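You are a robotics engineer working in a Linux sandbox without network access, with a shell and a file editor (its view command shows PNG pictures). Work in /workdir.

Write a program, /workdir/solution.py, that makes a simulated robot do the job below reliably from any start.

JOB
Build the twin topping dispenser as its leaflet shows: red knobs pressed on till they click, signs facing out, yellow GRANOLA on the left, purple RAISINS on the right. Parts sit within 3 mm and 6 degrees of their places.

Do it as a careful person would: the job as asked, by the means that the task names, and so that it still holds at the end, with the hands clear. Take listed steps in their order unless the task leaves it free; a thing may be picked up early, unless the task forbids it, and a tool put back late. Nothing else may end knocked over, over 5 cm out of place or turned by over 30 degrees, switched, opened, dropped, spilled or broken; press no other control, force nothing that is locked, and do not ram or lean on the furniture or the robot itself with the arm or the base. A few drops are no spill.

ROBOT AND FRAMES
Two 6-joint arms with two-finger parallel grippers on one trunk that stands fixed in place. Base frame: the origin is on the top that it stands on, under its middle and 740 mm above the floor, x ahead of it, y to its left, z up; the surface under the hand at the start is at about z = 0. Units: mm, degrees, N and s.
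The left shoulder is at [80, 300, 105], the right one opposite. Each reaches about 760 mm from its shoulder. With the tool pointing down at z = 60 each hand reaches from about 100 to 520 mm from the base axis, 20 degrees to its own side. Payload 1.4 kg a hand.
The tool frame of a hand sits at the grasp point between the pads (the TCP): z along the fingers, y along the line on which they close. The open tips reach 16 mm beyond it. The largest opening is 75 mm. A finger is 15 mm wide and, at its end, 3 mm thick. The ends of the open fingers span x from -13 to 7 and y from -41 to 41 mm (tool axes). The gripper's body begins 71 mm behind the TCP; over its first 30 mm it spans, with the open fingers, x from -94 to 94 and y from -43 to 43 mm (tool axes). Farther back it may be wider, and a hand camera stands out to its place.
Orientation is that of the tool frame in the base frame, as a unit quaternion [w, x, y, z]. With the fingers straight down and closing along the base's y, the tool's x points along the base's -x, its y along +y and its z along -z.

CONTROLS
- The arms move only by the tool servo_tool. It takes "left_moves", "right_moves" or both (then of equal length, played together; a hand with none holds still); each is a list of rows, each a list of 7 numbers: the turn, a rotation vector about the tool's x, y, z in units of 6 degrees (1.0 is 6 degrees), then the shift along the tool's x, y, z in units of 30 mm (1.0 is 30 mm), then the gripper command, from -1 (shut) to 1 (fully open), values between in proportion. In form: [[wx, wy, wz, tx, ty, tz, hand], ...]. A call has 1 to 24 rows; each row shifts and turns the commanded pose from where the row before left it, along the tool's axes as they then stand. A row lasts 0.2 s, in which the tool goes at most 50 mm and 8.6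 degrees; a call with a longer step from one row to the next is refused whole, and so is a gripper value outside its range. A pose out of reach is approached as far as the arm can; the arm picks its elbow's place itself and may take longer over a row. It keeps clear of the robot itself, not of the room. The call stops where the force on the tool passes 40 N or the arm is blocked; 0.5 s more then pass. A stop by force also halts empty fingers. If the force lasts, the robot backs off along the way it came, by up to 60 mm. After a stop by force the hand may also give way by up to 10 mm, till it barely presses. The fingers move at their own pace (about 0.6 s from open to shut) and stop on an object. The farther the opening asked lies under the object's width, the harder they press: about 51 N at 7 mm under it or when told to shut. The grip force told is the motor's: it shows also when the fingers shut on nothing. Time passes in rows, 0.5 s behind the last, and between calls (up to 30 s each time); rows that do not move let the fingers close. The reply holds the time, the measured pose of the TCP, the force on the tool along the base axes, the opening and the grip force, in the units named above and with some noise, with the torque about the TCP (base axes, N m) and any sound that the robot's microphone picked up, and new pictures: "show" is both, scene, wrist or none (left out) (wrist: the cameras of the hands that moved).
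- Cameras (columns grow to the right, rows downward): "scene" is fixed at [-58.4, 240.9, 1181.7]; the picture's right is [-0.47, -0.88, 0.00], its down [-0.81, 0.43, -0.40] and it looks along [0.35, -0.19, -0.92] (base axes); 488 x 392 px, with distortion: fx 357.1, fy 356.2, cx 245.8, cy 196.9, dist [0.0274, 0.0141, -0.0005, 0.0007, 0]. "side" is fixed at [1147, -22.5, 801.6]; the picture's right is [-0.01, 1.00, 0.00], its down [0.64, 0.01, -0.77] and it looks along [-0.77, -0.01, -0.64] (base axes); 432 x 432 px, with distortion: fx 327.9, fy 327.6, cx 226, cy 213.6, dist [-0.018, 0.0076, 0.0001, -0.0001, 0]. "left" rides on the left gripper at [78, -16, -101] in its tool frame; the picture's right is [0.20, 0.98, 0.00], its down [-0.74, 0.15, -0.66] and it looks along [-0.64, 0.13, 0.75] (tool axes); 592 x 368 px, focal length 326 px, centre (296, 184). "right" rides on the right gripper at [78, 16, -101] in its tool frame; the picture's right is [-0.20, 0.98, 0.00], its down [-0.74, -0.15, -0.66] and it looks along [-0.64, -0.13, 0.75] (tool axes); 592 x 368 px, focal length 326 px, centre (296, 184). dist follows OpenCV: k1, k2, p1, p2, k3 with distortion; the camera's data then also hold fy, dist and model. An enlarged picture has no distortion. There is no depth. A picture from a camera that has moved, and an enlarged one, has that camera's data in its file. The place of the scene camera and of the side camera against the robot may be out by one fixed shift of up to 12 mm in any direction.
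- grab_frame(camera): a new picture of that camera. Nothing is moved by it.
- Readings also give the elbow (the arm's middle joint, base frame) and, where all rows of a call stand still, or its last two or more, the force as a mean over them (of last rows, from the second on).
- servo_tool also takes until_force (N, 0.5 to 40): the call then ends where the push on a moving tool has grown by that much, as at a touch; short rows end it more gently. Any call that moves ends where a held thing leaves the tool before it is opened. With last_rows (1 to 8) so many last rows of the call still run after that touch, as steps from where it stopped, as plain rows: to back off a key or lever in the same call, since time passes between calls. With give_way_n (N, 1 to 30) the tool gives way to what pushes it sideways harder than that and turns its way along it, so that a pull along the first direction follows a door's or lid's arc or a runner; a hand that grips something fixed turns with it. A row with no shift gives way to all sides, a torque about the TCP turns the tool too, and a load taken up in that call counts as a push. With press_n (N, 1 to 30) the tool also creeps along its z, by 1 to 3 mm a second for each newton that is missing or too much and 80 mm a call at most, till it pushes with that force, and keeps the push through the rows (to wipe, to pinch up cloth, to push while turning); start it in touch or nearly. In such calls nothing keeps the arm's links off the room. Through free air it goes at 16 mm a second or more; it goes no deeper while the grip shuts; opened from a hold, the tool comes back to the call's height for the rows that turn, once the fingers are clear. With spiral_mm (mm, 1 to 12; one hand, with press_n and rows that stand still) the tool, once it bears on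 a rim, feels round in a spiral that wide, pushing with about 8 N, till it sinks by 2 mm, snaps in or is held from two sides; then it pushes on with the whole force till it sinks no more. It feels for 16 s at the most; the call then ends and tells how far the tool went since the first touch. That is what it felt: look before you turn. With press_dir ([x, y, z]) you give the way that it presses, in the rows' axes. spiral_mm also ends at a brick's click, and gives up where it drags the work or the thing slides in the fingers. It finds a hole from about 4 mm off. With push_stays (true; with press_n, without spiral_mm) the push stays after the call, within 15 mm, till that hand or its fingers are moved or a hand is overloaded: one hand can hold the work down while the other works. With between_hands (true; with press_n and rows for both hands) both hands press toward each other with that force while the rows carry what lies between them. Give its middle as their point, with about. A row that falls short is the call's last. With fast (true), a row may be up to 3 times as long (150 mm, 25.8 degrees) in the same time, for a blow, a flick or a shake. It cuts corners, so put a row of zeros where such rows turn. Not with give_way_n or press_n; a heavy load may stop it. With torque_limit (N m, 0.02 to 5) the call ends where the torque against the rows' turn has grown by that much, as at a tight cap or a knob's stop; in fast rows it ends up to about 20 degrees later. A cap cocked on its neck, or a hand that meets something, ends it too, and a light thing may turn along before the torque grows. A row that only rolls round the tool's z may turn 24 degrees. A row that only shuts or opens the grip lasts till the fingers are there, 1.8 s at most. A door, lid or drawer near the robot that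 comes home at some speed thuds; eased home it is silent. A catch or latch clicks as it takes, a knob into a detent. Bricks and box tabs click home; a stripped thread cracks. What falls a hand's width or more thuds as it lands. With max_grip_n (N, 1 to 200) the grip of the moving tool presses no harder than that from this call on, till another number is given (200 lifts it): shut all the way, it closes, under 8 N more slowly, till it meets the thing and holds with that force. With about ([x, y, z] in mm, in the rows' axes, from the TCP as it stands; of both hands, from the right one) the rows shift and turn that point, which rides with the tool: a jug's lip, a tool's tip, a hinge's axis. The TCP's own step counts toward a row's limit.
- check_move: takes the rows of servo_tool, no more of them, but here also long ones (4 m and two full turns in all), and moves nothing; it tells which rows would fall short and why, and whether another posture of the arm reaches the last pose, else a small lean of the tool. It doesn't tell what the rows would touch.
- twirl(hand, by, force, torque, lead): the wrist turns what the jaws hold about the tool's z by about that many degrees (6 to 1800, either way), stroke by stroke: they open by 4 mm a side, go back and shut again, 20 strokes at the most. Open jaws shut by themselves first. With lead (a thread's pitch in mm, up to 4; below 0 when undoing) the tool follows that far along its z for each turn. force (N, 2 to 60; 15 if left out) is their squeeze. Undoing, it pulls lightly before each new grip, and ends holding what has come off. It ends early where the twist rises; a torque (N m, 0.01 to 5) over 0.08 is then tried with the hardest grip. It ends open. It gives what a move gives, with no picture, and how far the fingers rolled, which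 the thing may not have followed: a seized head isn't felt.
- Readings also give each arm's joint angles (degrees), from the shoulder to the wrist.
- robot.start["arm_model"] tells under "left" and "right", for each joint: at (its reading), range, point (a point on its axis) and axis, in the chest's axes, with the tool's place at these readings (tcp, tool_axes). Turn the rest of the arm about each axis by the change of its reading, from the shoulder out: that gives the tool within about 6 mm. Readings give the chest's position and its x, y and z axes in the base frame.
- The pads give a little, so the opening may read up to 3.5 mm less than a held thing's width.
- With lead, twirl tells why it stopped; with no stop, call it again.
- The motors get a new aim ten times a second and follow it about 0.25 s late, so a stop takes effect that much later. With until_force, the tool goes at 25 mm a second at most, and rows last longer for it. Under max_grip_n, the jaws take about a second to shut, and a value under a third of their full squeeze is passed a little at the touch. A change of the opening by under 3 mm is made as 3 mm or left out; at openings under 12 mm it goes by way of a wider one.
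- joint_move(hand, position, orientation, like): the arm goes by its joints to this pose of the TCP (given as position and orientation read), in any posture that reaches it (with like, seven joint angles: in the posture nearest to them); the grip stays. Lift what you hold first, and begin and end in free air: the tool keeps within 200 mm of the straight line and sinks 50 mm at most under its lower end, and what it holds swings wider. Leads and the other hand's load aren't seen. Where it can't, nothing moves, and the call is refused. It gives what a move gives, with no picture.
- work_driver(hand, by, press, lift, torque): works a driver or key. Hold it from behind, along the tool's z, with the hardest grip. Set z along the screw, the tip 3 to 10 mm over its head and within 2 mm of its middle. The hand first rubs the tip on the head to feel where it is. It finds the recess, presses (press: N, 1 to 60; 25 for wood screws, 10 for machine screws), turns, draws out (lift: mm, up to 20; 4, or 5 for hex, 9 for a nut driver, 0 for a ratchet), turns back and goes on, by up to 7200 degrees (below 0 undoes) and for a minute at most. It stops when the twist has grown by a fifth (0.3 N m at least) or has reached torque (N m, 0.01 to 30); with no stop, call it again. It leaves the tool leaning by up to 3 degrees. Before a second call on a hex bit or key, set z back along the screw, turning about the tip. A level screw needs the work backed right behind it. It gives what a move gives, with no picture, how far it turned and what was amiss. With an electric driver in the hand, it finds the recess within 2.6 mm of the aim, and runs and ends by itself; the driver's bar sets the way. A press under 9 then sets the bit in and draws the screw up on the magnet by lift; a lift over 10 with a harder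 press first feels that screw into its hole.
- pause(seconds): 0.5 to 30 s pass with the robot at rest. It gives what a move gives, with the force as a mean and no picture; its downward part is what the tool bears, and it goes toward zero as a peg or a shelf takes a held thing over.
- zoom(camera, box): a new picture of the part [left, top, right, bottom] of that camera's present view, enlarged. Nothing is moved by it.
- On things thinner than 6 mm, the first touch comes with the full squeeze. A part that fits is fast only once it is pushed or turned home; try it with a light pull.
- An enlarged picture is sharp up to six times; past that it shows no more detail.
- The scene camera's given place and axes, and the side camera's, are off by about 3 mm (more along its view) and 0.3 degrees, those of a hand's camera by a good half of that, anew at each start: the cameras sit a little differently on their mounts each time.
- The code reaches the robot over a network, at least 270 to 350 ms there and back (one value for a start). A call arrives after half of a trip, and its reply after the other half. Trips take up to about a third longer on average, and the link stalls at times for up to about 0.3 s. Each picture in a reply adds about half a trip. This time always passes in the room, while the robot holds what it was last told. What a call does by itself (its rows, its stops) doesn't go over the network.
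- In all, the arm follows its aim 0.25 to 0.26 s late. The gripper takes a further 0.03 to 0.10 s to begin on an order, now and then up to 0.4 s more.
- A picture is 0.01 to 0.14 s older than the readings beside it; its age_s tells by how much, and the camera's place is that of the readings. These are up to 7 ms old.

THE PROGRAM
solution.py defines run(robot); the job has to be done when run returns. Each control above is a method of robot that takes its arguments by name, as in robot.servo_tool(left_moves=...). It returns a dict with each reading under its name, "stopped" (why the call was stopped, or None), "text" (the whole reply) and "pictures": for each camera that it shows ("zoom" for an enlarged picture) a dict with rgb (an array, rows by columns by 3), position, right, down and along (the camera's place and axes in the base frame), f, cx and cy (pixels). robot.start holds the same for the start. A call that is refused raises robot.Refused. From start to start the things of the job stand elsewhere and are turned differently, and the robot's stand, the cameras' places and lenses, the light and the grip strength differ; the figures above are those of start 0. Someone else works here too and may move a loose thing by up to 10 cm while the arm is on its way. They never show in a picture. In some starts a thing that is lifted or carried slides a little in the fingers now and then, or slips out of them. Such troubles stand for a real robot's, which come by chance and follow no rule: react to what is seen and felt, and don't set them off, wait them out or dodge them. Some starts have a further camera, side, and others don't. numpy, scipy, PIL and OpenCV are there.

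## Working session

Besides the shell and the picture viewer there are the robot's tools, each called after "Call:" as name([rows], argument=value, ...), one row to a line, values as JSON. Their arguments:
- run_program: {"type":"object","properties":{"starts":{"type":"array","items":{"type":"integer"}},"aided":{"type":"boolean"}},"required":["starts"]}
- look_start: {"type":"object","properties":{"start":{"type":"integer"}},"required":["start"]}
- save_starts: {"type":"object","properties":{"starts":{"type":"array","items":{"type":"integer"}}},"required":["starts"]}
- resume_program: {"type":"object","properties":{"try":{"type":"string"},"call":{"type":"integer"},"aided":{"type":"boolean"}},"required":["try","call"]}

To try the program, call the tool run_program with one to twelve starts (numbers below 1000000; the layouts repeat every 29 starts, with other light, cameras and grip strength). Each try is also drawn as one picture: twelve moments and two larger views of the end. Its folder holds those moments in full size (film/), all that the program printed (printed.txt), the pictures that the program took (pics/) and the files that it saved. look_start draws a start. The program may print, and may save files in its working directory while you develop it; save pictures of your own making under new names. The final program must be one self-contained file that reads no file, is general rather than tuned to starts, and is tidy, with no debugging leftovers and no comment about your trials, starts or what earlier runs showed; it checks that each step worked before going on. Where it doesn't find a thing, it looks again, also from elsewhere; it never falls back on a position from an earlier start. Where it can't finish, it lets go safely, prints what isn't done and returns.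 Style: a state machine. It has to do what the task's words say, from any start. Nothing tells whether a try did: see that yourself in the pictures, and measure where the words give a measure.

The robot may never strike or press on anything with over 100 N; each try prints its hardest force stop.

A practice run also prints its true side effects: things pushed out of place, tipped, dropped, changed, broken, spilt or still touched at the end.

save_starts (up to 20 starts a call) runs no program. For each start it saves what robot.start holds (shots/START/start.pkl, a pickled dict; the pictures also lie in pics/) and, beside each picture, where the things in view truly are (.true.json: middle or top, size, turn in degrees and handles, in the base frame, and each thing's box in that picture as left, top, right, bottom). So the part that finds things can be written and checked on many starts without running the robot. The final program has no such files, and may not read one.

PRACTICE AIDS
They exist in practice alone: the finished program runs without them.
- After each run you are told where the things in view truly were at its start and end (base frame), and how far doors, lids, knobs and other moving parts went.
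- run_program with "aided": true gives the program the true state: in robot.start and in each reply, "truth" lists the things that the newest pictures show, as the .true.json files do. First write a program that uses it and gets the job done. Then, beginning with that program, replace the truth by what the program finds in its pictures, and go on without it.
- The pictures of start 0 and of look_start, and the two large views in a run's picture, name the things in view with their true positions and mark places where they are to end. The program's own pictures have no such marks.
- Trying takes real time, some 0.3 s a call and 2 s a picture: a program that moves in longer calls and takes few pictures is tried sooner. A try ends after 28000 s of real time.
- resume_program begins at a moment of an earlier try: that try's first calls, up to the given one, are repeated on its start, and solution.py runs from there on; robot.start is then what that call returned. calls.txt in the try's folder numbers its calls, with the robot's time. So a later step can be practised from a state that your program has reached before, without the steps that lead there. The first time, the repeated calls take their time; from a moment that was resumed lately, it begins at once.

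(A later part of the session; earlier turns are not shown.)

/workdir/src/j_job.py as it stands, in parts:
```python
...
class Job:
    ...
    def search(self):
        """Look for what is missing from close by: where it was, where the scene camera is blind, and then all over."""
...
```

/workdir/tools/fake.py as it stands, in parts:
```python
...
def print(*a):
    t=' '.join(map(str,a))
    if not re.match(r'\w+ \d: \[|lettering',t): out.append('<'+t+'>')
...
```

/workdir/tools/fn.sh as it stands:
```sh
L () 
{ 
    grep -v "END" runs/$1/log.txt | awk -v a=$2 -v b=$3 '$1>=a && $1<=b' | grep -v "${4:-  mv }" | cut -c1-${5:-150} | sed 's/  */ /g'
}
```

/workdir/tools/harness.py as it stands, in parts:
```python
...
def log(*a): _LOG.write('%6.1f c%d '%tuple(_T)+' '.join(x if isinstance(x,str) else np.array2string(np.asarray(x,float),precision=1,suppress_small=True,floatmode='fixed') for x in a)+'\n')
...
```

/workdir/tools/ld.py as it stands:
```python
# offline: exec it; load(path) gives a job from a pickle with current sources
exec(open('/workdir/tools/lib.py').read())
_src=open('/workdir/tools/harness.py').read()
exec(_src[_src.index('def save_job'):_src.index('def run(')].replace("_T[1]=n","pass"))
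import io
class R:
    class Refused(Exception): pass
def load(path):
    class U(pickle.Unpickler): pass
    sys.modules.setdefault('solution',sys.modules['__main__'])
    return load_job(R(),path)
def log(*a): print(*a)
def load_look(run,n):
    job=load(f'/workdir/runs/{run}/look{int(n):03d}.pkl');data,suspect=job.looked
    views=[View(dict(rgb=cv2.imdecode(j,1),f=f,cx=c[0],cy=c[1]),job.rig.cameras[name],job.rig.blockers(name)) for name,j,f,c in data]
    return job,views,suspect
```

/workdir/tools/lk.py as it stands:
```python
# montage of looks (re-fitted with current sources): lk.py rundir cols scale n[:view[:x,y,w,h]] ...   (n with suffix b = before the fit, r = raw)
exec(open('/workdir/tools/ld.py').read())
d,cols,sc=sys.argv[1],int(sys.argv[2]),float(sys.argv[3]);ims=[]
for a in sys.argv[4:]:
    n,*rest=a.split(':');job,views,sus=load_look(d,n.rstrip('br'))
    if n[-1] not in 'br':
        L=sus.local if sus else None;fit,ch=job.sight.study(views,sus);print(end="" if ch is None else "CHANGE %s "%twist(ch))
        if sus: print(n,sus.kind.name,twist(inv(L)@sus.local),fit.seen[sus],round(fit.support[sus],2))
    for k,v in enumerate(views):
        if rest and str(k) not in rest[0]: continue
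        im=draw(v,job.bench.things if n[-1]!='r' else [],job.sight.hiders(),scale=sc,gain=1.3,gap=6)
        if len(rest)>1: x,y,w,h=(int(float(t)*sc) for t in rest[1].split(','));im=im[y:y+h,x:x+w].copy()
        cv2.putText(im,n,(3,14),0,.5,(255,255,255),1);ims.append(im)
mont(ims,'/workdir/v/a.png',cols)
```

```bash
cd /workdir && sed -n '155,238p' runs/035_start38/log.txt | grep -v "  mv \|==\|miss" | cut -c1-150 | sed 's/  */ /g'; sed -n '7,66p' runs/035_start38/log.txt | grep "look\|proof" | cut -c1-150 | sed 's/  */ /g' | head
```

```text
 278.2 c133 look25 ri 0.1s d [ 0.0 -0.0 0.1 -0.1 0.1 -0.0] *14/0.69 
 278.2 c135 look26 ri+sc+si 0.2s d [ 0.0 -0.0 0.1 -0.1 -0.1 -0.0] *276/0.52 sta 116/0.65
 283.8 c138 look27 ri 0.1s d [ 0.0 -0.0 -0.0 -0.0 0.0 -0.0] *104/0.54 
 292.4 c145 look28 ri 0.1s d [-0.3 -0.2 -0.2 0.4 0.4 0.4] *50/0.67 
 300.6 c149 look29 ri 0.1s d [-0.2 -0.0 0.0 -0.0 -0.2 0.1] *51/0.61 sta 59/0.69
 306.0 c153 look30 ri 0.2s d [-0.1 0.0 0.1 -0.1 -0.1 -0.1] *51/0.58 sta 161/0.62
 313.2 c158 look31 ri 0.1s d [ 0.0 0.0 -1.2 0.3 0.9 0.0] *86/0.56 sta 163/0.62
 313.2 c161 look32 ri 0.2s d [ 0.0 0.0 0.0 -0.0 0.1 0.0] *86/0.55 sta 164/0.62
 329.5 c165 CHANGE [ -0.0 -0.0 -179.6 -0.1 2.8 -0.0]
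 329.5 c165 look33 ri 0.1s d [-0.0 0.0 0.3 -0.3 -0.1 0.0] *102/0.60 
 329.5 c166 CHANGE [ -0.0 -0.0 -179.7 -0.1 2.6 -0.0]
 329.5 c166 look34 ri+si 0.2s d [-0.0 0.0 0.4 -0.4 -0.0 -0.0] *204/0.50 sta 422/0.63
 329.5 c169 look35 ri 0.1s d [ 0.0 -0.0 0.0 -0.0 0.0 -0.0] *100/0.70 
 347.6 c174 look36 ri 0.1s d [ 0.0 -0.0 -0.0 -0.1 0.1 -0.0] *98/0.53 sta 48/0.67
 355.8 c180 look37 ri 0.1s d [ 0.1 -0.3 -0.2 0.0 -0.8 0.5] *100/0.63 sta 32/0.67
 377.2 c186 look38 ri 0.1s d [ 0.5 0.0 0.2 -0.1 0.6 0.2] *99/0.55 
 382.2 c191 look39 ri+le+si 0.4s d [-0.8 0.1 0.0 0.0 -0.4 -0.6] *336/0.45 sta 1148/0.52
 388.3 c195 look40 ri+le+si 0.4s d [-0.2 0.1 0.0 -0.0 -0.3 -0.1] *363/0.42 sta 1415/0.54
 388.3 c195 CROSS pan [-2.0 -0.5 -0.3]
 393.6 c200 look41 ri+le+si 0.4s d [ 0.2 0.2 -0.5 0.2 0.5 0.1] *408/0.45 sta 1040/0.52
 406.4 c211 look42 ri+le+si 0.5s d [ 1.1 -0.2 -0.9 -0.5 -1.4 0.8] *352/0.44 sta 1233/0.54
 406.4 c211 proof pan 352/0.44
 406.4 c211 PRINT pan 1: [ 1.1 -0.2 -0.9 -0.5 -1.4 0.8] TRUE [-0.2 13. 1.4] yaw -1 tilt 1
 32.1 c14 proof lea 40/0.36 sta 277/0.54 pan 29/0.56 whe 14/0.66 whe 48/0.48 kno 28/0.60 rac 25/0.55 hou 77/0.65 hou 32/0.50 cov 69/0.65 chu 13/0.5
 40.6 c17 proof pan 43/0.51 rac 31/0.59 hop 234/0.29
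 49.7 c20 proof whe 30/0.54 cov 18/0.61 hop 145/0.32
 72.8 c28 proof rai 17/0.57 cov 43/0.58
 77.8 c30 proof gra 19/0.67 rai 17/0.49
 86.9 c33 proof gra 17/0.84
 97.8 c36 proof gra 17/0.69 rai 16/0.64
 112.4 c42 look1 le 0.2s d [-0.0 -0.0 -0.0 -0.0 0.0 -0.0] *20/0.76 sta 246/0.53
 112.4 c42 proof gra 20/0.76 rai 22/0.60
 117.5 c44 look2 ri 0.1s d [ 0.0 -0.0 -0.1 -0.1 -0.1 -0.0] *35/0.73 sta 57/0.64 rac 144/0.29
```

```bash
cd /workdir && python tools/lk.py 035_start38 2 1 33b 34b:0 35b 36b 2>&1 | tail; cat src/d_vision.py | sed -n '150,346p'
```

```text
def unhidden(view, points, nodes):
    """Indices of the points that the view shows and that none of the nodes hides."""
    index, eye = np.flatnonzero(view.shows(points)), view.camera.pose[:3, 3]
    for node in nodes:
        if len(index):
            U = inv(node.pose)
            index = index[~node.shape.hides(apply(U, eye), apply(U, points[index]))]
    return index


def facing_edges(view, node, gap):
    """Indices of the node's edge points that face the view, about gap pixels apart."""
    shape = node.shape
    rays = shape.points - apply(inv(node.pose), view.camera.pose[:3, 3])
    distance = np.linalg.norm(rays, axis=1)
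    index = np.flatnonzero(shape.rank < EDGE_STEP * view.f / (distance * gap))
    rays = rays[index] / distance[index, None]
    face1, face2 = (rays * shape.n1[index]).sum(1), (rays * shape.n2[index]).sum(1)
    crease = (np.minimum(face1, face2) < 0) | shape.clear[index] | shape.hollow[index]
    across = np.linalg.norm(cross(rays, shape.run[index]), axis=1)
    dense = shape.rank[index] < EDGE_STEP * view.f * across / (distance[index] * gap)
    return index[np.where(shape.smooth[index], face1 * face2 < 0, crease) & dense & (across > 0.35)]


def visible_edges(view, node, others, gap):
    index = facing_edges(view, node, gap)
    points = apply(node.pose, node.shape.points[index] + 0.3 * node.shape.out[index])
    return index[unhidden(view, points, [node] + [o for o in others if o is not node])]


def edge_geometry(view, node, index):
    """World points, their pixels, the edges' normals in the picture and the pixels' rate per mm."""
    T, C = node.pose, view.camera.pose
    points = apply(T, node.shape.points[index])
    c = (points - C[:3, 3]) @ C[:3, :3]
    c[:, 2] = np.maximum(c[:, 2], 1.0)
    ray = c[:, :2] / c[:, 2:]
    run = node.shape.run[index] @ T[:3, :3].T @ C[:3, :3]
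    tangent = unit(run[:, :2] - ray * run[:, 2:])
    normal = np.c_[-tangent[:, 1], tangent[:, 0]]
    rate = np.c_[normal, -(normal * ray).sum(1)] * (view.f / c[:, 2:])
    return points, view.centre + view.f * ray, normal, rate @ C[:3, :3].T


def direction_bins(normal):
    return np.round(np.arctan2(normal[:, 1], normal[:, 0]) * 8 / np.pi).astype(int) % 8


def edge_peaks(view, pixels, normal, reach):
    """The three clearest edges across each model edge: their offsets and how sure they are."""
    steps = np.arange(-reach - 2, reach + 3, dtype=np.float32)
    taps = np.array([-3, -1.5, 0, 1.5, 3], np.float32)
    n = normal.astype(np.float32)[:, None, None, :]
    grid = pixels.astype(np.float32)[:, None, None, :] + n * steps[:, None, None] \
        + n[..., ::-1] * np.float32([1, -1]) * taps[:, None]
    image = cv2.remap(view.levels(), grid.reshape(len(pixels), -1, 2), None, cv2.INTER_LINEAR,
                      borderMode=cv2.BORDER_REPLICATE)
    profile = image.reshape(len(pixels), len(steps), len(taps), 3).mean(2)
    slope = np.sqrt(((profile[:, 2:] - profile[:, :-2]) ** 2).mean(2)) / 2
    before, here, after = slope[:, :-2], slope[:, 1:-1], slope[:, 2:]
    height = np.where((here > before) & (here >= after), here, 0)
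    best = np.argsort(-height, axis=1)[:, :3]
    before, here, after, height = (np.take_along_axis(a, best, 1) for a in (before, here, after, height))
    offset = steps[2:-2][best] + np.clip(0.5 * (after - before) / np.maximum(2 * here - before - after, 1e-6), -1, 1)
    sure = height ** 2 / (height ** 2 + (4.5 * view.grain()) ** 2 + (0.25 * height[:, :1]) ** 2)
    return offset, sure ** 2


# ---------------------------------------------------------------- fitting shapes to pictures


class Fit:
    """Moves all doubtful nodes within their doubt till the things' edges meet those in the views."""

    def __init__(self, belief, views, things, hiders):
        self.belief, self.views, self.things, self.hiders = belief, views, things, hiders
        chains = [n for end in things + [v.camera for v in views] for n in end.chain()]
        self.free = [n for n in dict.fromkeys(chains) if n in belief.slots]
        self.slots = np.concatenate([belief.slots[n] for n in self.free])
        ends = np.cumsum([n.basis.shape[1] for n in self.free])
        self.columns = {n: slice(end - n.basis.shape[1], end) for n, end in zip(self.free, ends)}
        self.origin = [n.local for n in self.free]
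        self.covariance = belief.covariance[np.ix_(self.slots, self.slots)]
        self.prior = self.hessian = np.linalg.inv(self.covariance)
        self.error, self.rough = np.zeros(len(self.slots)), self.covariance
        self.support, self.seen = {}, {}

    def move_to(self, error):
        self.error = error
        for node, origin in zip(self.free, self.origin):
            node.local = origin @ untwist(node.basis @ error[self.columns[node]])

    def jacobian(self, view, node, points, rate):
        motion = np.zeros((6, len(self.slots)))
        for sign, end in ((1, node), (-1, view.camera)):
            T = np.eye(4)
            for link in end.chain():
                T = T @ link.local
                if link in self.columns:
                    spin, slide = np.radians(T[:3, :3] @ link.basis[:3]), T[:3, :3] @ link.basis[3:]
                    motion[:, self.columns[link]] += sign * np.vstack([spin, slide + cross(T[:3, 3], spin.T).T])
        return np.hstack([cross(points, rate), rate]) @ motion

    def template(self, view, pairs):
        parts = [edge_geometry(view, node, index) for node, index in pairs]
        rows = [self.jacobian(view, node, part[0], part[3]) for (node, _), part in zip(pairs, parts)]
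        return np.concatenate([p[1] for p in parts]), np.concatenate([p[2] for p in parts]), np.concatenate(rows)

    def align(self, view, things):
        """Find the things roughly, by sliding their edges over the view in likely attitudes."""
        pairs = [(t, visible_edges(view, t, self.hiders, 8)) for t in things]
        total = sum(len(index) for _, index in pairs)
        if total < 12:
            return
        pairs = [(t, index[::1 + total // 130]) for t, index in pairs]
        pixels, normal, J = self.template(view, pairs)
        sliding = np.linalg.solve(normal.T @ normal + 0.01 * np.eye(2), normal.T @ J)
        bending = J - normal @ sliding
        slide_spread = sliding @ self.rough @ sliding.T + 4 * np.eye(2)
        gain = self.rough @ sliding.T @ np.linalg.inv(slide_spread)
        root = np.linalg.cholesky(self.rough - gain @ sliding @ self.rough + 1e-9 * np.eye(len(J.T)))
        _, sizes, modes = np.linalg.svd(bending @ root / np.sqrt(len(J)), full_matrices=False)
        reach = int(min(3 * np.sqrt(np.linalg.eigvalsh(slide_spread)[-1]), 120))
        if reach < 9 and sizes[0] < 2:
            return
        counts = np.minimum((sizes[:3] / 1.6).astype(int), (4, 2, 1))
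        steps = np.arange(-reach, reach + 1, 2)
        shifts = np.stack(np.meshgrid(steps, steps), -1)
        unlikely = 0.004 * (shifts @ np.linalg.inv(slide_spread) * shifts).sum(-1)
        maps = np.pad(view.edge_maps(3), ((0, 0), (reach, reach), (reach, reach)))
        start, best = self.error, (-np.inf, self.error)
        for amounts in itertools.product(*(np.arange(-c, c + 1) * 2.4 / (c + 0.5) for c in counts)):
            error = start + root @ modes[:3].T @ amounts
            self.move_to(error)
            pixels = np.concatenate([view.project(apply(t.pose, t.shape.points[index]))[0] for t, index in pairs])
            pixels = np.clip(pixels.round().astype(int), 0, view.size - 1)
            score = np.zeros(unlikely.shape, np.int16)
            for (u, v), k in zip(pixels.tolist(), direction_bins(normal).tolist()):
                score += maps[k, v:v + 2 * reach + 1:2, u:u + 2 * reach + 1:2]
            score = score / (100 * len(pixels)) - unlikely - 0.004 * np.square(amounts).sum()
            if score.max() > best[0]:
                best = score.max(), error + gain @ shifts.reshape(-1, 2)[score.argmax()]
        self.move_to(best[1])
        self.rough = np.linalg.inv(np.linalg.inv(self.rough) + J.T @ J / len(J))

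    def refine(self, reaches=(8, 4, 3)):
        """Sets, for each thing, how many of its edge points are seen and what share of them is met."""
        pairs, met = [], np.zeros(0)
        for stage, reach in enumerate(reaches):
            if stage == 0 or reaches[stage - 1] > 4:
                pairs = [(v, t, visible_edges(v, t, self.hiders, 7)) for v in self.views for t in self.things]
                pairs = [pair for pair in pairs if len(pair[2]) > 2]
            if not pairs:
                break
            parts = []
            for view, thing, index in pairs:
                points, pixels, normal, rate = edge_geometry(view, thing, index)
                slack = np.hypot(0.45, 0.12 * np.linalg.norm(rate, axis=1))
                crowd = np.full(len(index), 1 / (2 + len(index) / 40))
                parts.append((self.jacobian(view, thing, points, rate), *edge_peaks(view, pixels, normal, reach),
                              slack, crowd))
            J, offset, sure, slack, crowd = (np.concatenate(c) for c in zip(*parts))
            step = np.zeros(len(self.error))
            for width in np.geomspace(0.5 * reach, 0.12 * reach, 6):
                spread = np.hypot(width, slack)
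                like = sure * np.exp(-0.5 * ((offset - (J @ step)[:, None]) / spread[:, None]) ** 2)
                share = like / (0.12 + like.sum(1, keepdims=True))
                weight = share.sum(1) * crowd / spread ** 2
                aim = (share * offset).sum(1) / np.maximum(share.sum(1), 1e-9)
                self.hessian = self.prior + J.T @ (J * weight[:, None])
                step = np.linalg.solve(self.hessian, J.T @ (weight * aim) - self.prior @ self.error)
            self.move_to(self.error + step)
            met = (sure * np.exp(-0.5 * ((offset - (J @ step)[:, None]) / (slack[:, None] + 0.35)) ** 2)).max(1)
        owners = np.array([self.things.index(t) for _, t, index in pairs for _ in index], int)
        for k, thing in enumerate(self.things):
            self.seen[thing] = int((owners == k).sum())
            self.support[thing] = float(met[owners == k].sum() / max(self.seen[thing], 1)) if pairs else 0.0
        return self

    def evidence(self, thing):
        """How many more of the thing's edge points are met than would be by chance."""
        return self.seen[thing] * (self.support[thing] - 0.22)

    def undo(self):
        self.move_to(np.zeros(len(self.error)))

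    def accept(self):
        """Hand what was learnt on to all other nodes in the belief."""
        belief = self.belief
        gain = belief.covariance[:, self.slots] @ self.prior
        change = gain @ self.error
        covariance = belief.covariance - gain @ (self.covariance - np.linalg.inv(self.hessian)) @ gain.T
        belief.covariance = (covariance + covariance.T) / 2
        for node, slots in belief.slots.items():
            if node not in self.columns:
                node.local = node.local @ untwist(node.basis @ change[slots])
```

View /workdir/v/a.png

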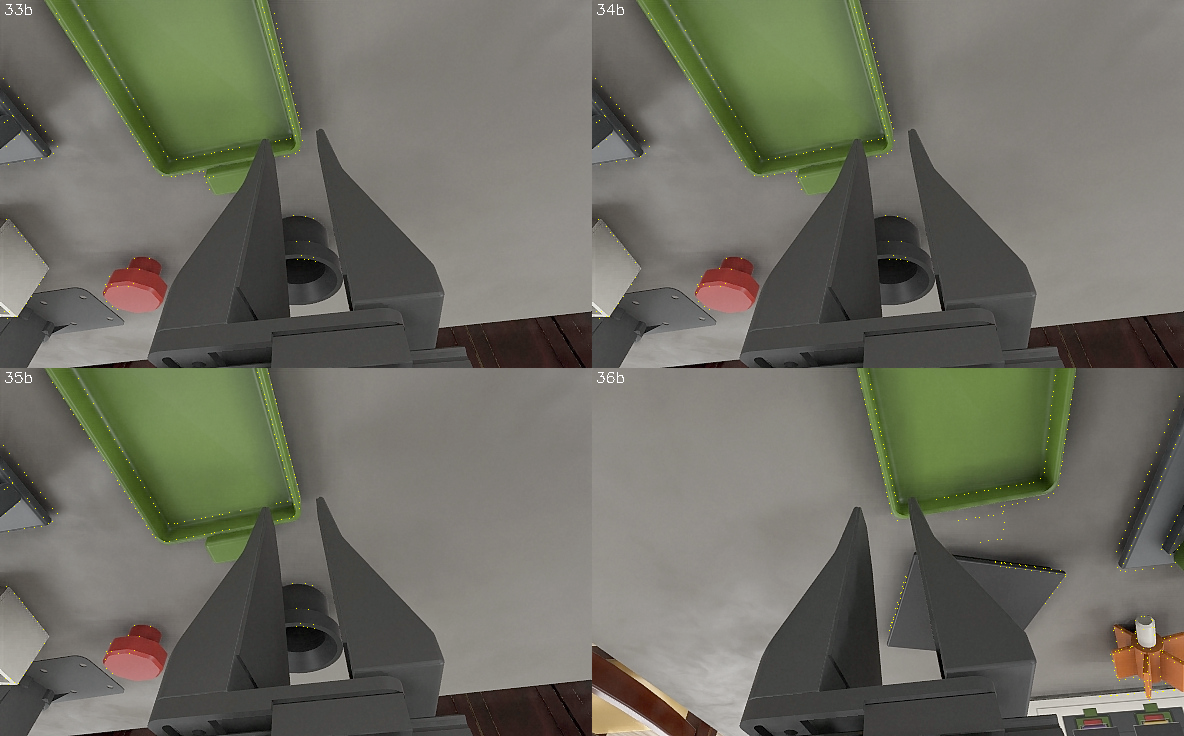

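```bash
cd /workdir && . tools/fn.sh; L 035_start33 1545 1625 "  mv \|proof" 170; echo; L 035_start38 1775 1845 "  mv \|proof" 170; echo;  L 035_start36 2240 2310 "  mv \|proof" 170; grep "PRINT \(granola\|raisins\) " runs/035*/log.txt | sed 's/  */ /g;s/.*start//;s/.log.txt//' | cut -c1-120
```

```text
1546.8 c1059 look216 ri 0.1s d [ 0.2 0.0 0.1 -0.2 -0.1 0.1] *172/0.67 
1550.1 c1060 == line_up cover right st 0 cost 0.0 w 24 [ 0.0 0.0 24.0] [0.0 0.0 0.0] cpu 234
1551.1 c1064 look217 ri+le+si 0.4s d [-0.2 0.2 -0.0 -0.5 -0.2 0.3] *566/0.61 sta 58/0.45 whe 68/0.34
1551.1 c1064 miss [ 0.0 0.0 24.0] 1.08 [-0.6 0.3 -0.0 -0.8 -2.6 3.5] Terr [ 0.5 0.1 -1. ] tilt 0/0 yaw 0/0
1551.1 c1064 == line_up cover right st 0 cost 0.0 w 24 [ 0.0 0.0 24.0] [0.0 0.0 0.0] cpu 235
1554.7 c1068 look218 ri+le+si 0.4s d [ 0.1 -0.1 -0.1 0.1 0.1 -0.0] *570/0.64 sta 84/0.46 hop 1313/0.35
1554.7 c1068 miss [ 0.0 0.0 10.0] 0.39 [-0.0 0.3 -0.1 -0.2 -0.5 1.3] Terr [-0.1 0.2 -0.8] tilt 0/0 yaw 0/0
1554.7 c1068 == insert cover right st 0 cost 0.0 w 24 [ 0.0 0.0 24.0] [0.0 0.0 0.0] cpu 235
1561.0 c1072 == release cover right st 0 cost 0.0 w 24 [ 0.0 0.0 24.0] [0.0 0.0 0.0] cpu 235
1564.0 c1074 == inspect cover right st 0 cost 0.0 w 24 [ 0.0 0.0 24.0] [0.0 0.0 0.0] cpu 235
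1564.0 c1077 look219 ri+le+si 0.5s d [ 0.3 0.1 -0.1 -0.1 -0.7 0.3] *580/0.59 sta 92/0.50 whe 48/0.35
1564.0 c1077 PRINT cover 0: [-0.1 0.3 -0.1 0.7 -0.0 0.3] TRUE [ 0.9 -0.5 -1.1] yaw 1 tilt 0
1564.0 c1077 == choose cpu 236
1564.0 c1077 == review cpu 236
1571.4 c1081 look220 le+sc+si 0.5s d [ 0.1 -0.0 -0.0 -0.0 0.1 -0.1] *109/0.63 sta 758/0.52 whe 45/0.36
1571.4 c1084 look221 le+si+sc 0.5s d [ 0.0 -0.0 0.0 0.0 -0.1 -0.1] *51/0.63 sta 359/0.50
1571.4 c1087 look222 le+si+ri 0.5s d [-0.0 0.1 -0.0 -0.0 -0.1 -0.0] *451/0.61 sta 182/0.52
1571.4 c1090 look223 le+si+sc 0.7s d [ 0.0 -0.0 0.0 0.0 -0.0 0.0] *1500/0.42 sta 496/0.49
1581.1 c1093 look224 le+si 0.4s d [ 0.0 -0.0 0.0 -0.1 0.0 -0.1] *36/0.57 sta 253/0.54
1581.1 c1094 CHANGE [-1.2 -1.0 -1.8 -0.5 0.3 22.7]
1581.1 c1094 look225 le 0.2s d [-0.0 -0.0 0.0 0.0 0.0 0.0] *10/0.49 sta 138/0.54
1586.8 c1098 CHANGE [ -4.8 1.5 1.3 0.7 -3.3 -17.3]
1586.8 c1098 look226 ri+sc+le 0.5s d [ 0.8 0.3 0.9 -0.9 0.4 -0.7] *149/0.34 sta 215/0.57 hop 284/0.35
1586.8 c1098 PRINT raisins 1: [-5.7 1.0 -0.8 -0.5 -3.1 4.4] TRUE [-0.4 1.2 0. ] yaw 0 tilt 0
1586.8 c1098 == choose cpu 241
1586.8 c1098 PRINT the raisins may not sit well, and no hand gets at it
1586.8 c1098 == choose cpu 241
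1586.8 c1098 == review cpu 241
1591.4 c1102 CHANGE [-0.4 -2.2 -0.6 0.7 -0.3 0.1]
1591.4 c1102 look227 le+ri+sc 0.6s d [-0.1 0.1 -0.1 0.1 -0.0 -0.0] *325/0.48 sta 818/0.49
1591.4 c1105 look228 le+ri+sc 0.5s d [ 0.0 0.0 -0.1 -0.1 0.0 0.1] *98/0.75 sta 432/0.48 whe 44/0.34
1591.4 c1108 look229 le+ri+sc 0.6s d [-0.1 0.0 0.0 -0.0 -0.0 -0.0] *600/0.54 sta 523/0.49 whe 44/0.32
1591.4 c1111 look230 le+ri+sc 0.8s d [-0.0 -0.0 0.0 0.0 -0.0 0.0] *1374/0.42 sta 571/0.49 whe 36/0.29
1602.2 c1114 look231 le+sc 0.5s d [-0.0 0.1 0.0 -0.1 -0.0 -0.0] *75/0.55 sta 418/0.54 whe 42/0.17
1602.2 c1117 look232 le+ri+sc 0.7s d [ 0.2 -0.1 0.1 0.1 0.1 -0.0] *111/0.53 sta 518/0.53 whe 96/0.33 whe 97/0.23
1602.2 c1120 look233 le+ri+sc 0.7s d [-0.0 -0.0 -0.0 0.0 0.0 0.0] *489/0.62 sta 380/0.54 whe 96/0.24
1602.2 c1123 look234 le+sc+ri 0.8s d [ 0.0 -0.0 -0.0 0.0 -0.0 0.0] *1367/0.45 sta 404/0.53 whe 96/0.25
1602.2 c1123 == finish cpu 247
1621.7 c1126 RSS 272 MB

1778.9 c1081 look223 ri 0.1s d [-0.0 -0.1 0.1 0.1 -0.1 -0.0] *165/0.68 
1782.5 c1082 == line_up cover right st 1 cost 0.1 w 24 [ 0.0 0.0 24.0] [0.0 0.0 0.0] cpu 224
1783.5 c1086 look224 ri+le+si 0.4s d [-0.0 0.1 -0.2 0.1 -0.2 -0.0] *538/0.60 lea 40/0.34 sta 48/0.53 whe 98/0.23 hou 26/0.34 hop 1452/0.33 hop 843/0.29
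1783.5 c1086 miss [ 0.0 0.0 24.0] 0.71 [ 0.3 -0.1 -0.1 -1.6 0.4 0.4] Terr [0.4 1.2 0.1] tilt 0/0 yaw -0/-0
1783.5 c1086 == line_up cover right st 1 cost 0.1 w 24 [ 0.0 0.0 24.0] [0.0 0.0 0.0] cpu 225
1789.3 c1092 look225 ri+le+si 0.5s d [-0.1 -0.1 0.0 0.2 -0.2 -0.0] *537/0.62 sta 84/0.51 whe 97/0.22 hop 1861/0.33 hop 737/0.33
1789.3 c1092 miss [ 0.0 0.0 10.0] 0.35 [ 0.1 0.0 -0.1 -0.8 0.2 -0.2] Terr [-0.5 1.4 -0.3] tilt 0/0 yaw -0/-0
1789.3 c1092 == insert cover right st 1 cost 0.1 w 24 [ 0.0 0.0 24.0] [0.0 0.0 0.0] cpu 225
1794.3 c1094 == release cover right st 1 cost 0.1 w 24 [ 0.0 0.0 24.0] [0.0 0.0 0.0] cpu 225
1797.9 c1096 == inspect cover right st 1 cost 0.1 w 24 [ 0.0 0.0 24.0] [0.0 0.0 0.0] cpu 226
1797.9 c1099 look226 ri+le+si 0.5s d [ 0.1 -0.2 -0.0 0.2 -0.2 -0.1] *568/0.61 sta 98/0.55 whe 85/0.24 hop 1683/0.36
1797.9 c1099 PRINT cover 1: [ 0.1 -0.2 0.0 0.2 -0.1 -0.2] TRUE [ 0.1 0.5 -1.1] yaw 0 tilt 0
1797.9 c1099 == choose cpu 226
1797.9 c1099 == review cpu 226
1802.8 c1102 look227 le+si 0.4s d [ 0.0 -0.0 -0.1 0.0 0.0 0.0] *129/0.50 sta 467/0.57 whe 72/0.28 whe 96/0.34
1802.8 c1105 CHANGE [-4.5 -0.1 -0.1 1.0 -2.3 4.3]
1802.8 c1105 look228 le+si+ri 0.4s d [-0.0 -0.0 0.0 0.0 0.0 0.0] *35/0.70 sta 235/0.53 whe 88/0.29 whe 26/0.35
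1808.8 c1109 look229 ri+le+si 0.4s d [-0.1 -0.2 -0.2 -0.9 0.5 -0.7] *89/0.54 sta 34/0.51 whe 81/0.27
1808.8 c1109 PRINT granola 0: [-4.9 -0.2 -0.3 0.7 -2.7 3.5] TRUE [-0.4 0.2 0. ] yaw 0 tilt 0
1808.8 c1109 == choose cpu 228
1808.8 c1109 PRINT the granola may not sit well, and no hand gets at it
1808.8 c1109 == choose cpu 228
1808.8 c1109 == review cpu 228
1813.2 c1112 look230 le+si 0.4s d [ 0.0 -0.0 -0.0 -0.0 0.0 -0.0] *127/0.49 sta 453/0.58 whe 65/0.28 whe 99/0.35
1813.2 c1115 look231 le+ri+si 0.4s d [-0.1 0.1 0.1 -0.1 -0.0 -0.0] *71/0.74 sta 164/0.54 whe 80/0.27 whe 28/0.34
1813.2 c1118 look232 le+si+ri 0.5s d [-0.0 0.0 -0.1 -0.0 -0.0 0.0] *771/0.46 sta 196/0.56 whe 81/0.27
1813.2 c1121 look233 le+si+ri 0.4s d [ 0.0 -0.0 0.0 0.0 0.0 -0.0] *325/0.63 sta 131/0.55 whe 80/0.28 whe 28/0.35
1822.9 c1125 look234 le+sc+si 0.5s d [-0.1 -0.0 -0.0 0.0 -0.1 0.0] *177/0.48 sta 956/0.55 whe 151/0.29
1822.9 c1128 CHANGE [-0.5 0.9 1.1 -0.4 -0.7 5.4]
1822.9 c1128 look235 le+sc+si 0.5s d [ 0.0 -0.0 -0.0 -0.0 0.0 -0.1] *57/0.62 lea 41/0.33 sta 410/0.57 whe 86/0.26 whe 164/0.31
1822.9 c1131 look236 le+si+sc 0.6s d [ 0.0 -0.0 0.0 0.0 -0.1 0.0] *397/0.64 sta 386/0.55 whe 81/0.31 whe 171/0.32
1822.9 c1134 look237 le+si+sc 0.6s d [ 0.0 -0.0 -0.0 -0.0 0.0 -0.0] *1608/0.42 sta 546/0.57 whe 81/0.29 whe 173/0.32
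1822.9 c1134 == finish cpu 233
1842.2 c1137 RSS 272 MB

2245.9 c1322 look237 le 0.1s d [-0.0 -0.1 0.1 0.0 -0.0 -0.0] *191/0.67 
2250.0 c1323 == line_up cover left st 1 cost 0.1 w 24 [ 0.0 0.0 24.0] [0.0 0.0 0.0] cpu 508
2251.3 c1326 look238 le+sc 0.3s d [ 0.1 0.1 0.1 -0.2 0.4 0.1] *286/0.71 sta 144/0.57
2251.3 c1326 miss [ 0.0 0.0 24.0] 0.58 [-0.1 0.7 -0.2 -1.2 -0.8 -1.3] Terr [-0.6 -0.1 -0.2] tilt 1/0 yaw -0/-0
2251.3 c1326 == line_up cover left st 1 cost 0.1 w 24 [ 0.0 0.0 24.0] [0.0 0.0 0.0] cpu 509
2256.7 c1331 look239 le+sc 0.3s d [ 0.0 0.0 0.0 -0.0 0.0 0.0] *283/0.69 sta 141/0.59
2256.7 c1331 miss [ 0.0 0.0 10.0] 0.40 [-0.2 0.3 -0.3 0.1 0.0 -1.2] Terr [-0.7 -0. -0.3] tilt 0/0 yaw -0/-0
2256.7 c1331 == insert cover left st 1 cost 0.1 w 24 [ 0.0 0.0 24.0] [0.0 0.0 0.0] cpu 509
2262.1 c1334 == release cover left st 1 cost 0.1 w 24 [ 0.0 0.0 24.0] [0.0 0.0 0.0] cpu 509
2265.7 c1336 == inspect cover left st 1 cost 0.1 w 24 [ 0.0 0.0 24.0] [0.0 0.0 0.0] cpu 509
2265.7 c1338 look240 le+sc 0.3s d [ 0.2 0.3 0.0 0.1 0.4 -0.1] *235/0.72 lea 36/0.35 sta 153/0.59
2265.7 c1338 PRINT cover 1: [-0.3 0.2 0.1 -0.4 0.1 -0.2] TRUE [ 0.3 0.2 -1.1] yaw -1 tilt 0
2265.7 c1338 == choose cpu 509
2265.7 c1338 == review cpu 509
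2271.7 c1342 look241 le+sc+si 0.5s d [ 0.1 0.3 -0.2 0.3 0.1 0.3] *178/0.58 sta 541/0.52
2271.7 c1344 CHANGE [-4.1 -0.1 -0.9 0.4 -1.8 3.5]
2271.7 c1344 look242 le+sc 0.4s d [ 0.0 -0.0 -0.0 -0.0 -0.1 0.0] *35/0.56 sta 227/0.55
2280.9 c1348 look243 ri+le+sc 0.5s d [-0.8 0.2 0.1 -0.2 -0.0 0.2] *107/0.64 sta 254/0.53
2280.9 c1348 PRINT granola 0: [-5.3 -0.3 -0.2 1.4 -2.5 4.2] TRUE [0.4 1.2 0. ] yaw -1 tilt 1
2280.9 c1348 == choose cpu 511
2280.9 c1348 PRINT the granola may not sit well, and no hand gets at it
2280.9 c1348 == choose cpu 511
2280.9 c1348 == review cpu 511
2284.7 c1352 look244 le+sc+si 0.5s d [0.0 0.1 0.0 0.0 0.0 0.0] *178/0.59 sta 504/0.53
2284.7 c1355 look245 le+ri+sc 0.5s d [ 0.0 -0.1 -0.2 0.0 0.0 -0.1] *91/0.54 whe 48/0.33 sta 236/0.57
2284.7 c1358 look246 le+ri+sc 0.5s d [ 0.0 0.0 -0.0 -0.0 -0.0 -0.0] *552/0.61 lea 68/0.34 sta 374/0.51
2284.7 c1361 look247 le+sc+ri 0.6s d [-0.0 -0.0 -0.0 0.0 0.0 0.0] *1195/0.45 whe 62/0.27 sta 377/0.51
2295.6 c1365 CHANGE [ 1.0 0.5 3.6 -2.2 -0.1 0.7]
2295.6 c1365 look248 le+sc+si 0.6s d [-0.0 0.1 0.1 -0.1 -0.1 -0.1] *72/0.43 whe 31/0.35 sta 501/0.55
2295.6 c1368 look249 le+sc+si 0.6s d [-0.0 -0.0 0.0 -0.0 -0.1 0.0] *44/0.68 whe 30/0.34 sta 294/0.58
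2295.6 c1371 look250 le+sc+si 0.6s d [-0.0 0.0 -0.0 -0.0 0.0 0.0] *309/0.66 whe 30/0.35 sta 411/0.59
2295.6 c1374 look251 le+sc+si 0.7s d [-0.0 -0.0 -0.0 -0.0 -0.0 0.0] *663/0.53 whe 30/0.35 sta 442/0.57
2295.6 c1374 == finish cpu 517
29:1004.0 c698 PRINT raisins 1: [-0.4 0.0 0.7 0.2 -1.1 -1.9] TRUE [-1.4 2. 0. ] yaw 0 tilt 0
29:1058.2 c741 PRINT granola 0: [ 0.6 -0.1 -0.6 0.3 0.3 0.0] TRUE [0.6 0.2 0. ] yaw 0 tilt 0
33:1384.3 c936 PRINT granola 0: [-0.4 -0.2 -0.1 -1.0 -1.2 -0.9] TRUE [-0.7 0.9 0. ] yaw 1 tilt 0
33:1482.2 c1006 PRINT raisins 1: [-0.7 -0.1 -0.9 -0.1 -0.1 0.0] TRUE [-0.5 2.2 0. ] yaw 0 tilt 0
33:1586.8 c1098 PRINT raisins 1: [-5.7 1.0 -0.8 -0.5 -3.1 4.4] TRUE [-0.4 1.2 0. ] yaw 0 tilt 0
36:2112.3 c1222 PRINT granola 0: [-0.4 -0.0 0.2 1.1 -0.4 -0.3] TRUE [0.4 1.2 0. ] yaw -1 tilt 1
36:2160.0 c1261 PRINT raisins 1: [ 0.2 -0.2 0.3 -0.7 0.3 -0.6] TRUE [-1.2 -0.1 0. ] yaw -1 tilt 0
36:2280.9 c1348 PRINT granola 0: [-5.3 -0.3 -0.2 1.4 -2.5 4.2] TRUE [0.4 1.2 0. ] yaw -1 tilt 1
38:1538.5 c926 PRINT granola 0: [ 0.2 0.3 0.3 1.0 -0.9 -0.2] TRUE [-0.4 -0.8 0. ] yaw 0 tilt 0
38:1626.7 c989 PRINT raisins 1: [ 0.2 0.1 -0.5 -0.7 0.8 0.2] TRUE [-1.4 2. 0. ] yaw -1 tilt 0
38:1808.8 c1109 PRINT granola 0: [-4.9 -0.2 -0.3 0.7 -2.7 3.5] TRUE [-0.4 0.2 0. ] yaw 0 tilt 0
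41:1629.0 c960 PRINT raisins 1: [ 0.4 0.2 1.1 -1.2 -0.4 -0.2] TRUE [-3.1 0.6 0. ] yaw -1 tilt 0
41:1724.4 c1025 PRINT granola 0: [ 0.3 -0.1 0.3 -0.1 -0.0 0.0] TRUE [-2.4 0. 0. ] yaw -1 tilt 0
46:1458.2 c887 PRINT granola 0: [ 1.3 -0.1 -0.8 -1.1 0.1 0.3] TRUE [ 0.6 -0.8 0. ] yaw 1 tilt 0
46:1574.7 c958 PRINT raisins 1: [-0.1 -0.1 -0.3 -1.3 -0.7 0.2] TRUE [-1.3 0. 0. ] yaw -1 tilt 0
54:1050.5 c706 PRINT raisins 1: [-0.4 0.3 0.8 0.8 0.5 -1.1] TRUE [1. 1.7 0. ] yaw 0 tilt 0
54:1149.0 c766 PRINT granola 0: [-0.3 -0.3 0.5 1.1 -0.7 -0.1] TRUE [ 2. -0.3 0. ] yaw 1 tilt 0
```

```bash
cd /workdir && python - <<'E'
import glob,re
for f in sorted(glob.glob('runs/035*/log.txt')):
    o=[]
    for l in open(f):
        m=re.search(r'PRINT (\w+) (\d): \[(.*?)\] TRUE \[(.*?)\] yaw (\S+)',l)
        if m and m[1] in('housing','hopper','cover','wheel','chute'):
            e=[float(x) for x in m[3].split()];t=[float(x) for x in m[4].split()]
            o.append('%s%s %.1f,%.1f,%.0f/%s'%(m[1][:3],m[2],*t,m[5]))
    print(f[14:16],' '.join(o))
E
. tools/fn.sh; L 035_start59 905 1135 "  mv \|proof\|== line_up" 135 | sed 's/knob right st 1//;s/knob left st 1//;s/cost.*cpu.*//;s/tilt.*//'
```

```text
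29 chu0 -0.1,-0.5,-0/35 chu1 1.1,0.5,-0/-12 hou0 -0.1,-0.5,-0/0 hou1 -0.9,-0.6,-0/0 whe1 -1.4,-0.1,-1/0 whe0 -0.5,0.0,-1/0 hop1 -0.7,-0.7,-1/0 hop0 0.1,-0.6,-1/0 hop1 -0.8,1.3,-1/0 cov0 -0.0,-1.5,-1/0 cov1 -1.9,0.4,-1/0
33 chu0 0.9,-1.5,-0/44 chu1 0.2,-0.4,-0/-14 hou1 -0.9,0.5,-0/0 hou0 -0.2,0.4,-0/0 whe1 -0.3,2.1,-1/0 whe0 1.6,-0.0,-1/0 hop0 0.2,-1.7,-1/1 hop1 -0.7,1.5,-1/0 cov1 0.1,0.6,-1/0 cov0 0.9,-0.5,-1/1
36 chu1 -1.9,-1.6,-0/14 chu0 0.7,-0.3,-0/5 hou1 -0.7,0.3,-0/0 hou0 -1.2,0.9,-0/0 whe1 0.4,0.7,-1/-1 whe0 -1.1,0.3,-1/0 hop1 0.8,-0.9,-1/0 hop0 -0.5,0.7,-1/0 cov0 -0.2,0.8,-0/-1 cov1 0.3,0.2,-1/-1
38 chu1 -0.8,-1.6,-0/-17 chu0 -1.1,0.5,-0/21 hou1 0.1,-0.5,-0/0 hou0 -0.1,0.5,-0/0 whe0 -0.6,2.0,1/7 whe1 0.6,1.0,-1/0 hop0 -0.9,-0.6,-1/-1 hop1 0.3,0.4,-1/-1 cov0 -1.1,0.5,-1/-1 cov1 0.1,0.5,-1/0
41 chu1 -0.9,0.1,-0/18 chu0 -0.4,0.5,-0/9 hou1 -0.2,1.4,-0/0 hou0 -1.4,0.2,-0/0 whe0 -0.5,1.5,-1/0 whe1 0.7,2.7,-1/0 hop0 -0.8,-0.2,-1/0 hop1 -0.6,0.5,-1/-1 cov0 -1.7,-0.2,-1/-1 cov1 -1.2,-0.4,-1/-1
46 chu0 0.9,-0.4,-0/-5 chu1 0.0,1.5,-0/-18 hou0 0.9,-0.4,-0/1 hou1 0.1,0.5,-0/0 whe1 0.5,2.0,-1/0 whe0 1.5,0.1,-1/1 hop1 0.3,-0.6,-1/0 hop0 1.2,-1.5,-1/1 cov0 0.9,-0.4,-1/2 cov1 0.1,0.5,-1/0
54 chu1 1.0,-0.0,-0/10 chu0 -0.0,-1.0,-0/42 hou0 0.0,0.0,-0/0 hou1 0.0,-1.0,-0/0 whe0 0.0,0.5,-1/0 whe1 1.0,1.5,-1/0 hop0 -0.0,-0.1,-1/0 hop1 1.0,-0.1,-1/0 hop0 -0.0,-0.1,-1/0 cov1 2.0,-0.0,-1/-1 cov0 1.0,-0.0,-1/1
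59 chu1 1.0,0.3,-0/-28 chu0 -0.1,0.7,-0/5 hou1 1.0,0.3,-0/0 hou0 1.0,-0.3,-0/0 whe1 1.4,-0.2,-1/1 whe0 0.4,-0.8,-1/0 hop1 7.2,5.6,-20/1
 906.1 c579 == brace knob right st 0 
 906.1 c579 == press knob right st 0 
 919.7 c591 HEARD heard: snap
 921.7 c592 == leave_knob knob right st 0 
 921.7 c595 look120 ri+si+sc 0.4s d [ 0.4 0.0 -0.0 -0.0 0.2 0.1] *104/0.71 sta 901/0.53 whe 345/0.32
 929.1 c598 == choose cpu 91
 929.1 c599 TEXT left hand would fall short: row 12, 13, 14, 15, 16, 17, 18, 19, 20, 21, 22, 23, 24 (row 12: the arm would meet the oth
 929.1 c600 TEXT left hand would fall short: row 13, 14, 15, 16, 17, 18, 19, 20, 21, 22, 23, 24 (row 13: the arm would meet the other a
 929.1 c600 == approach  
 940.8 c603 look121 le 0.2s d [ 0.0 0.0 0.0 -0.1 -0.3 0.0] *9/0.60 sta 185/0.56 hop 65/0.36
 940.8 c605 look122 le+sc+si 0.2s d [ 0.0 -0.0 0.1 -0.0 -0.1 0.0] *119/0.54 sta 185/0.55 hop 64/0.36
 949.0 c608 look123 le 0.1s d [-0.0 -0.0 0.1 -0.0 0.0 0.0] *60/0.47 
 949.0 c608 == grasp  
 957.2 c613 == carry  
 957.2 c614 look124 le 0.1s d [ 0.0 -0.1 -0.0 0.3 0.2 0.2] *61/0.51 
 961.6 c617 look125 le 0.2s d [-0.2 -0.0 -0.0 0.1 -0.0 -0.0] *61/0.52 sta 216/0.55
 970.1 c623 look126 le+sc+si 0.3s d [ 0.1 0.5 -0.1 -0.3 0.0 0.2] *100/0.51 sta 560/0.58
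 970.1 c623 miss [ 0.0 -32.0 0.0] 1.40 [-0.3 0.0 0.6 -1.0 -0.3 -1.8] Terr [-0.6 -1.2 -0.2] 
 976.1 c629 look127 le+sc+si 0.3s d [ 0.2 -0.1 -0.0 0.1 0.1 -0.1] *88/0.53 sta 554/0.61
 976.1 c629 miss [ 0.0 -18.0 0.0] 1.04 [ 0.2 -0.0 -0.2 1.4 1.6 0.8] Terr [-1.2 -1.1 0.3] 
 981.6 c635 look128 le+sc+si 0.3s d [ 0.1 -0.0 -0.1 -0.0 0.0 -0.0] *89/0.52 sta 556/0.60
 981.6 c635 miss [ 0.0 -18.0 0.0] 0.67 [ 0.1 -0.0 0.1 -0.4 0.8 0.9] Terr [-0.5 -1.3 0.3] 
 986.8 c641 look129 le+sc+si 0.3s d [ 0.0 -0.0 -0.0 0.0 0.0 -0.1] *89/0.52 sta 562/0.60
 986.8 c641 miss [ 0.0 -18.0 0.0] 1.77 [ 0.2 0.0 0.3 -1.7 1.1 2.3] Terr [-0.3 -0.7 -0.1] 
 991.0 c646 look130 le+sc+si 0.3s d [ 0.0 0.0 -0.1 -0.1 0.0 0.0] *89/0.53 sta 555/0.61
 991.0 c646 miss [ 0.0 -18.0 0.0] 0.96 [-0.2 0.0 0.6 -1.2 -0.5 -1.1] Terr [-0.7 -1.1 0.2] 
 996.2 c652 look131 le+sc+si 0.4s d [ 0.1 -0.1 -0.1 0.1 0.0 -0.0] *88/0.52 sta 542/0.62
 996.2 c652 miss [ 0.0 -18.0 0.0] 1.70 [ 0.5 0.0 -0.2 2.2 1.8 1.2] Terr [-1. -1.2 0. ] 
 999.4 c656 look132 le+sc+si 0.3s d [ 0.1 -0.0 -0.1 0.0 -0.0 0.0] *87/0.51 sta 545/0.61
 999.4 c656 miss [ 0.0 -18.0 0.0] 1.51 [ 0.1 0.0 0.1 1.9 0.8 -0.1] Terr [-0.8 -1.3 0.3] 
 999.4 c656 PRINT line_up: the knob doesn't come into line
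 999.4 c656 == recover  
 999.4 c656 == survey cpu 95
1014.5 c665 == carry  
1014.5 c666 look133 le 0.1s d [-0.0 -0.1 -0.1 0.0 0.0 -0.0] *61/0.47 
1029.0 c671 look134 le 0.1s d [ 0.0 0.0 0.0 0.1 -0.0 0.0] *61/0.46 sta 193/0.57 hop 53/0.30
1033.3 c676 look135 le+si+sc 0.4s d [-0.2 0.3 -0.0 -0.1 -0.1 0.0] *100/0.54 sta 701/0.59
1033.3 c676 miss [ 0.0 -32.0 0.0] 0.87 [-0.3 0.0 0.0 0.5 0.8 -1.1] Terr [-1. -1.3 0.2] 
1039.4 c682 look136 le+si+sc 0.4s d [ 0.1 0.0 0.0 0.0 0.0 -0.0] *100/0.54 sta 757/0.60
1039.4 c682 miss [ 0.0 -18.0 0.0] 2.39 [ 0.0 -0.0 -0.3 0.8 1.2 -3.1] Terr [-0.6 -0.7 0.3] 
1044.7 c688 look137 le+si+sc 0.4s d [ 0.0 -0.1 0.1 0.1 0.0 -0.0] *99/0.54 sta 734/0.60
1044.7 c688 miss [ 0.0 -18.0 0.0] 0.73 [ 0.2 -0.0 0.1 0.9 0.4 0.5] Terr [-0.7 -0.9 -0.3] 
1047.8 c692 look138 le+si+sc 0.4s d [ 0.0 0.0 0.1 0.0 0.0 -0.1] *99/0.54 sta 733/0.59
1047.8 c692 miss [ 0.0 -18.0 0.0] 0.71 [ 0.2 -0.0 0.1 0.9 0.4 0.6] Terr [-0.7 -0.9 -0.3] 
1047.8 c692 == insert  
1055.2 c696 == brace  
1055.2 c696 == press  
1070.0 c709 TEXT left hand would fall short: row 6, 7, 8 (row 6: the arm would meet the robot's body; short by 3.0 mm and 1.0 degrees; 
1073.1 c713 look139 le+sc+si 0.4s d [ 0.0 -0.1 0.0 0.0 -0.0 0.0] *96/0.55 sta 857/0.59
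1078.5 c716 == brace  
1078.5 c716 == press  
1095.5 c730 TEXT left hand out of reach, approached as far as the arm can: row 3 (row 3: the arm would meet the robot's body; short by 
1095.5 c733 look140 le+si+sc 0.4s d [-0.2 0.2 0.0 -0.1 -0.1 -0.2] *93/0.38 sta 876/0.48 whe 291/0.29 chu 29/0.31
1095.5 c733 CROSS knob [ 6.0 2.1 -0.3]
1102.8 c737 == brace  
1102.8 c737 == press  
1102.8 c738 TEXT left hand would fall short: row 3, 4, 5 (row 3: the arm would meet the robot's body; short by 4.0 mm and 1.0 degrees; 
1104.8 c742 look141 le+sc+si 0.4s d [-0.0 -0.2 0.0 0.1 -0.0 0.1] *93/0.52 sta 878/0.57 whe 291/0.32
1104.8 c742 == withdraw  
1108.6 c743 PRINT withdraw: the knob doesn't go in
1108.6 c743 == recover  
1112.3 c745 HEARD heard: snap
1112.3 c745 == survey cpu 101
1119.6 c747 TEXT left hand out of reach, approached as far as the arm can: row 3 (row 3: the arm is stretched; short by 38.0 mm and 5.0
1119.6 c747 PRINT survey: the move stopped: out of reach
1119.6 c747 == recover  
1120.8 c748 HEARD heard: thud
1126.2 c751 == survey cpu 101
1134.5 c759 FORGET stand [ 291.1 -341.2 54.1]
1134.5 c759 FORGET granola [ 470.7 -331.3 22.0]
1134.5 c759 FORGET raisins [ 522.7 -331.1 21.9]
1134.5 c759 ADD stand [ 299.6 -337.2 54.0] 1.17 
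1134.5 c759 ADD granola [ 482.6 -331.0 22.0] 1.36 
1134.5 c759 ADD raisins [ 523.5 -256.8 22.0] 1.38 
1134.5 c759 == choose cpu 105
1134.5 c759 == confirm cpu 105
```

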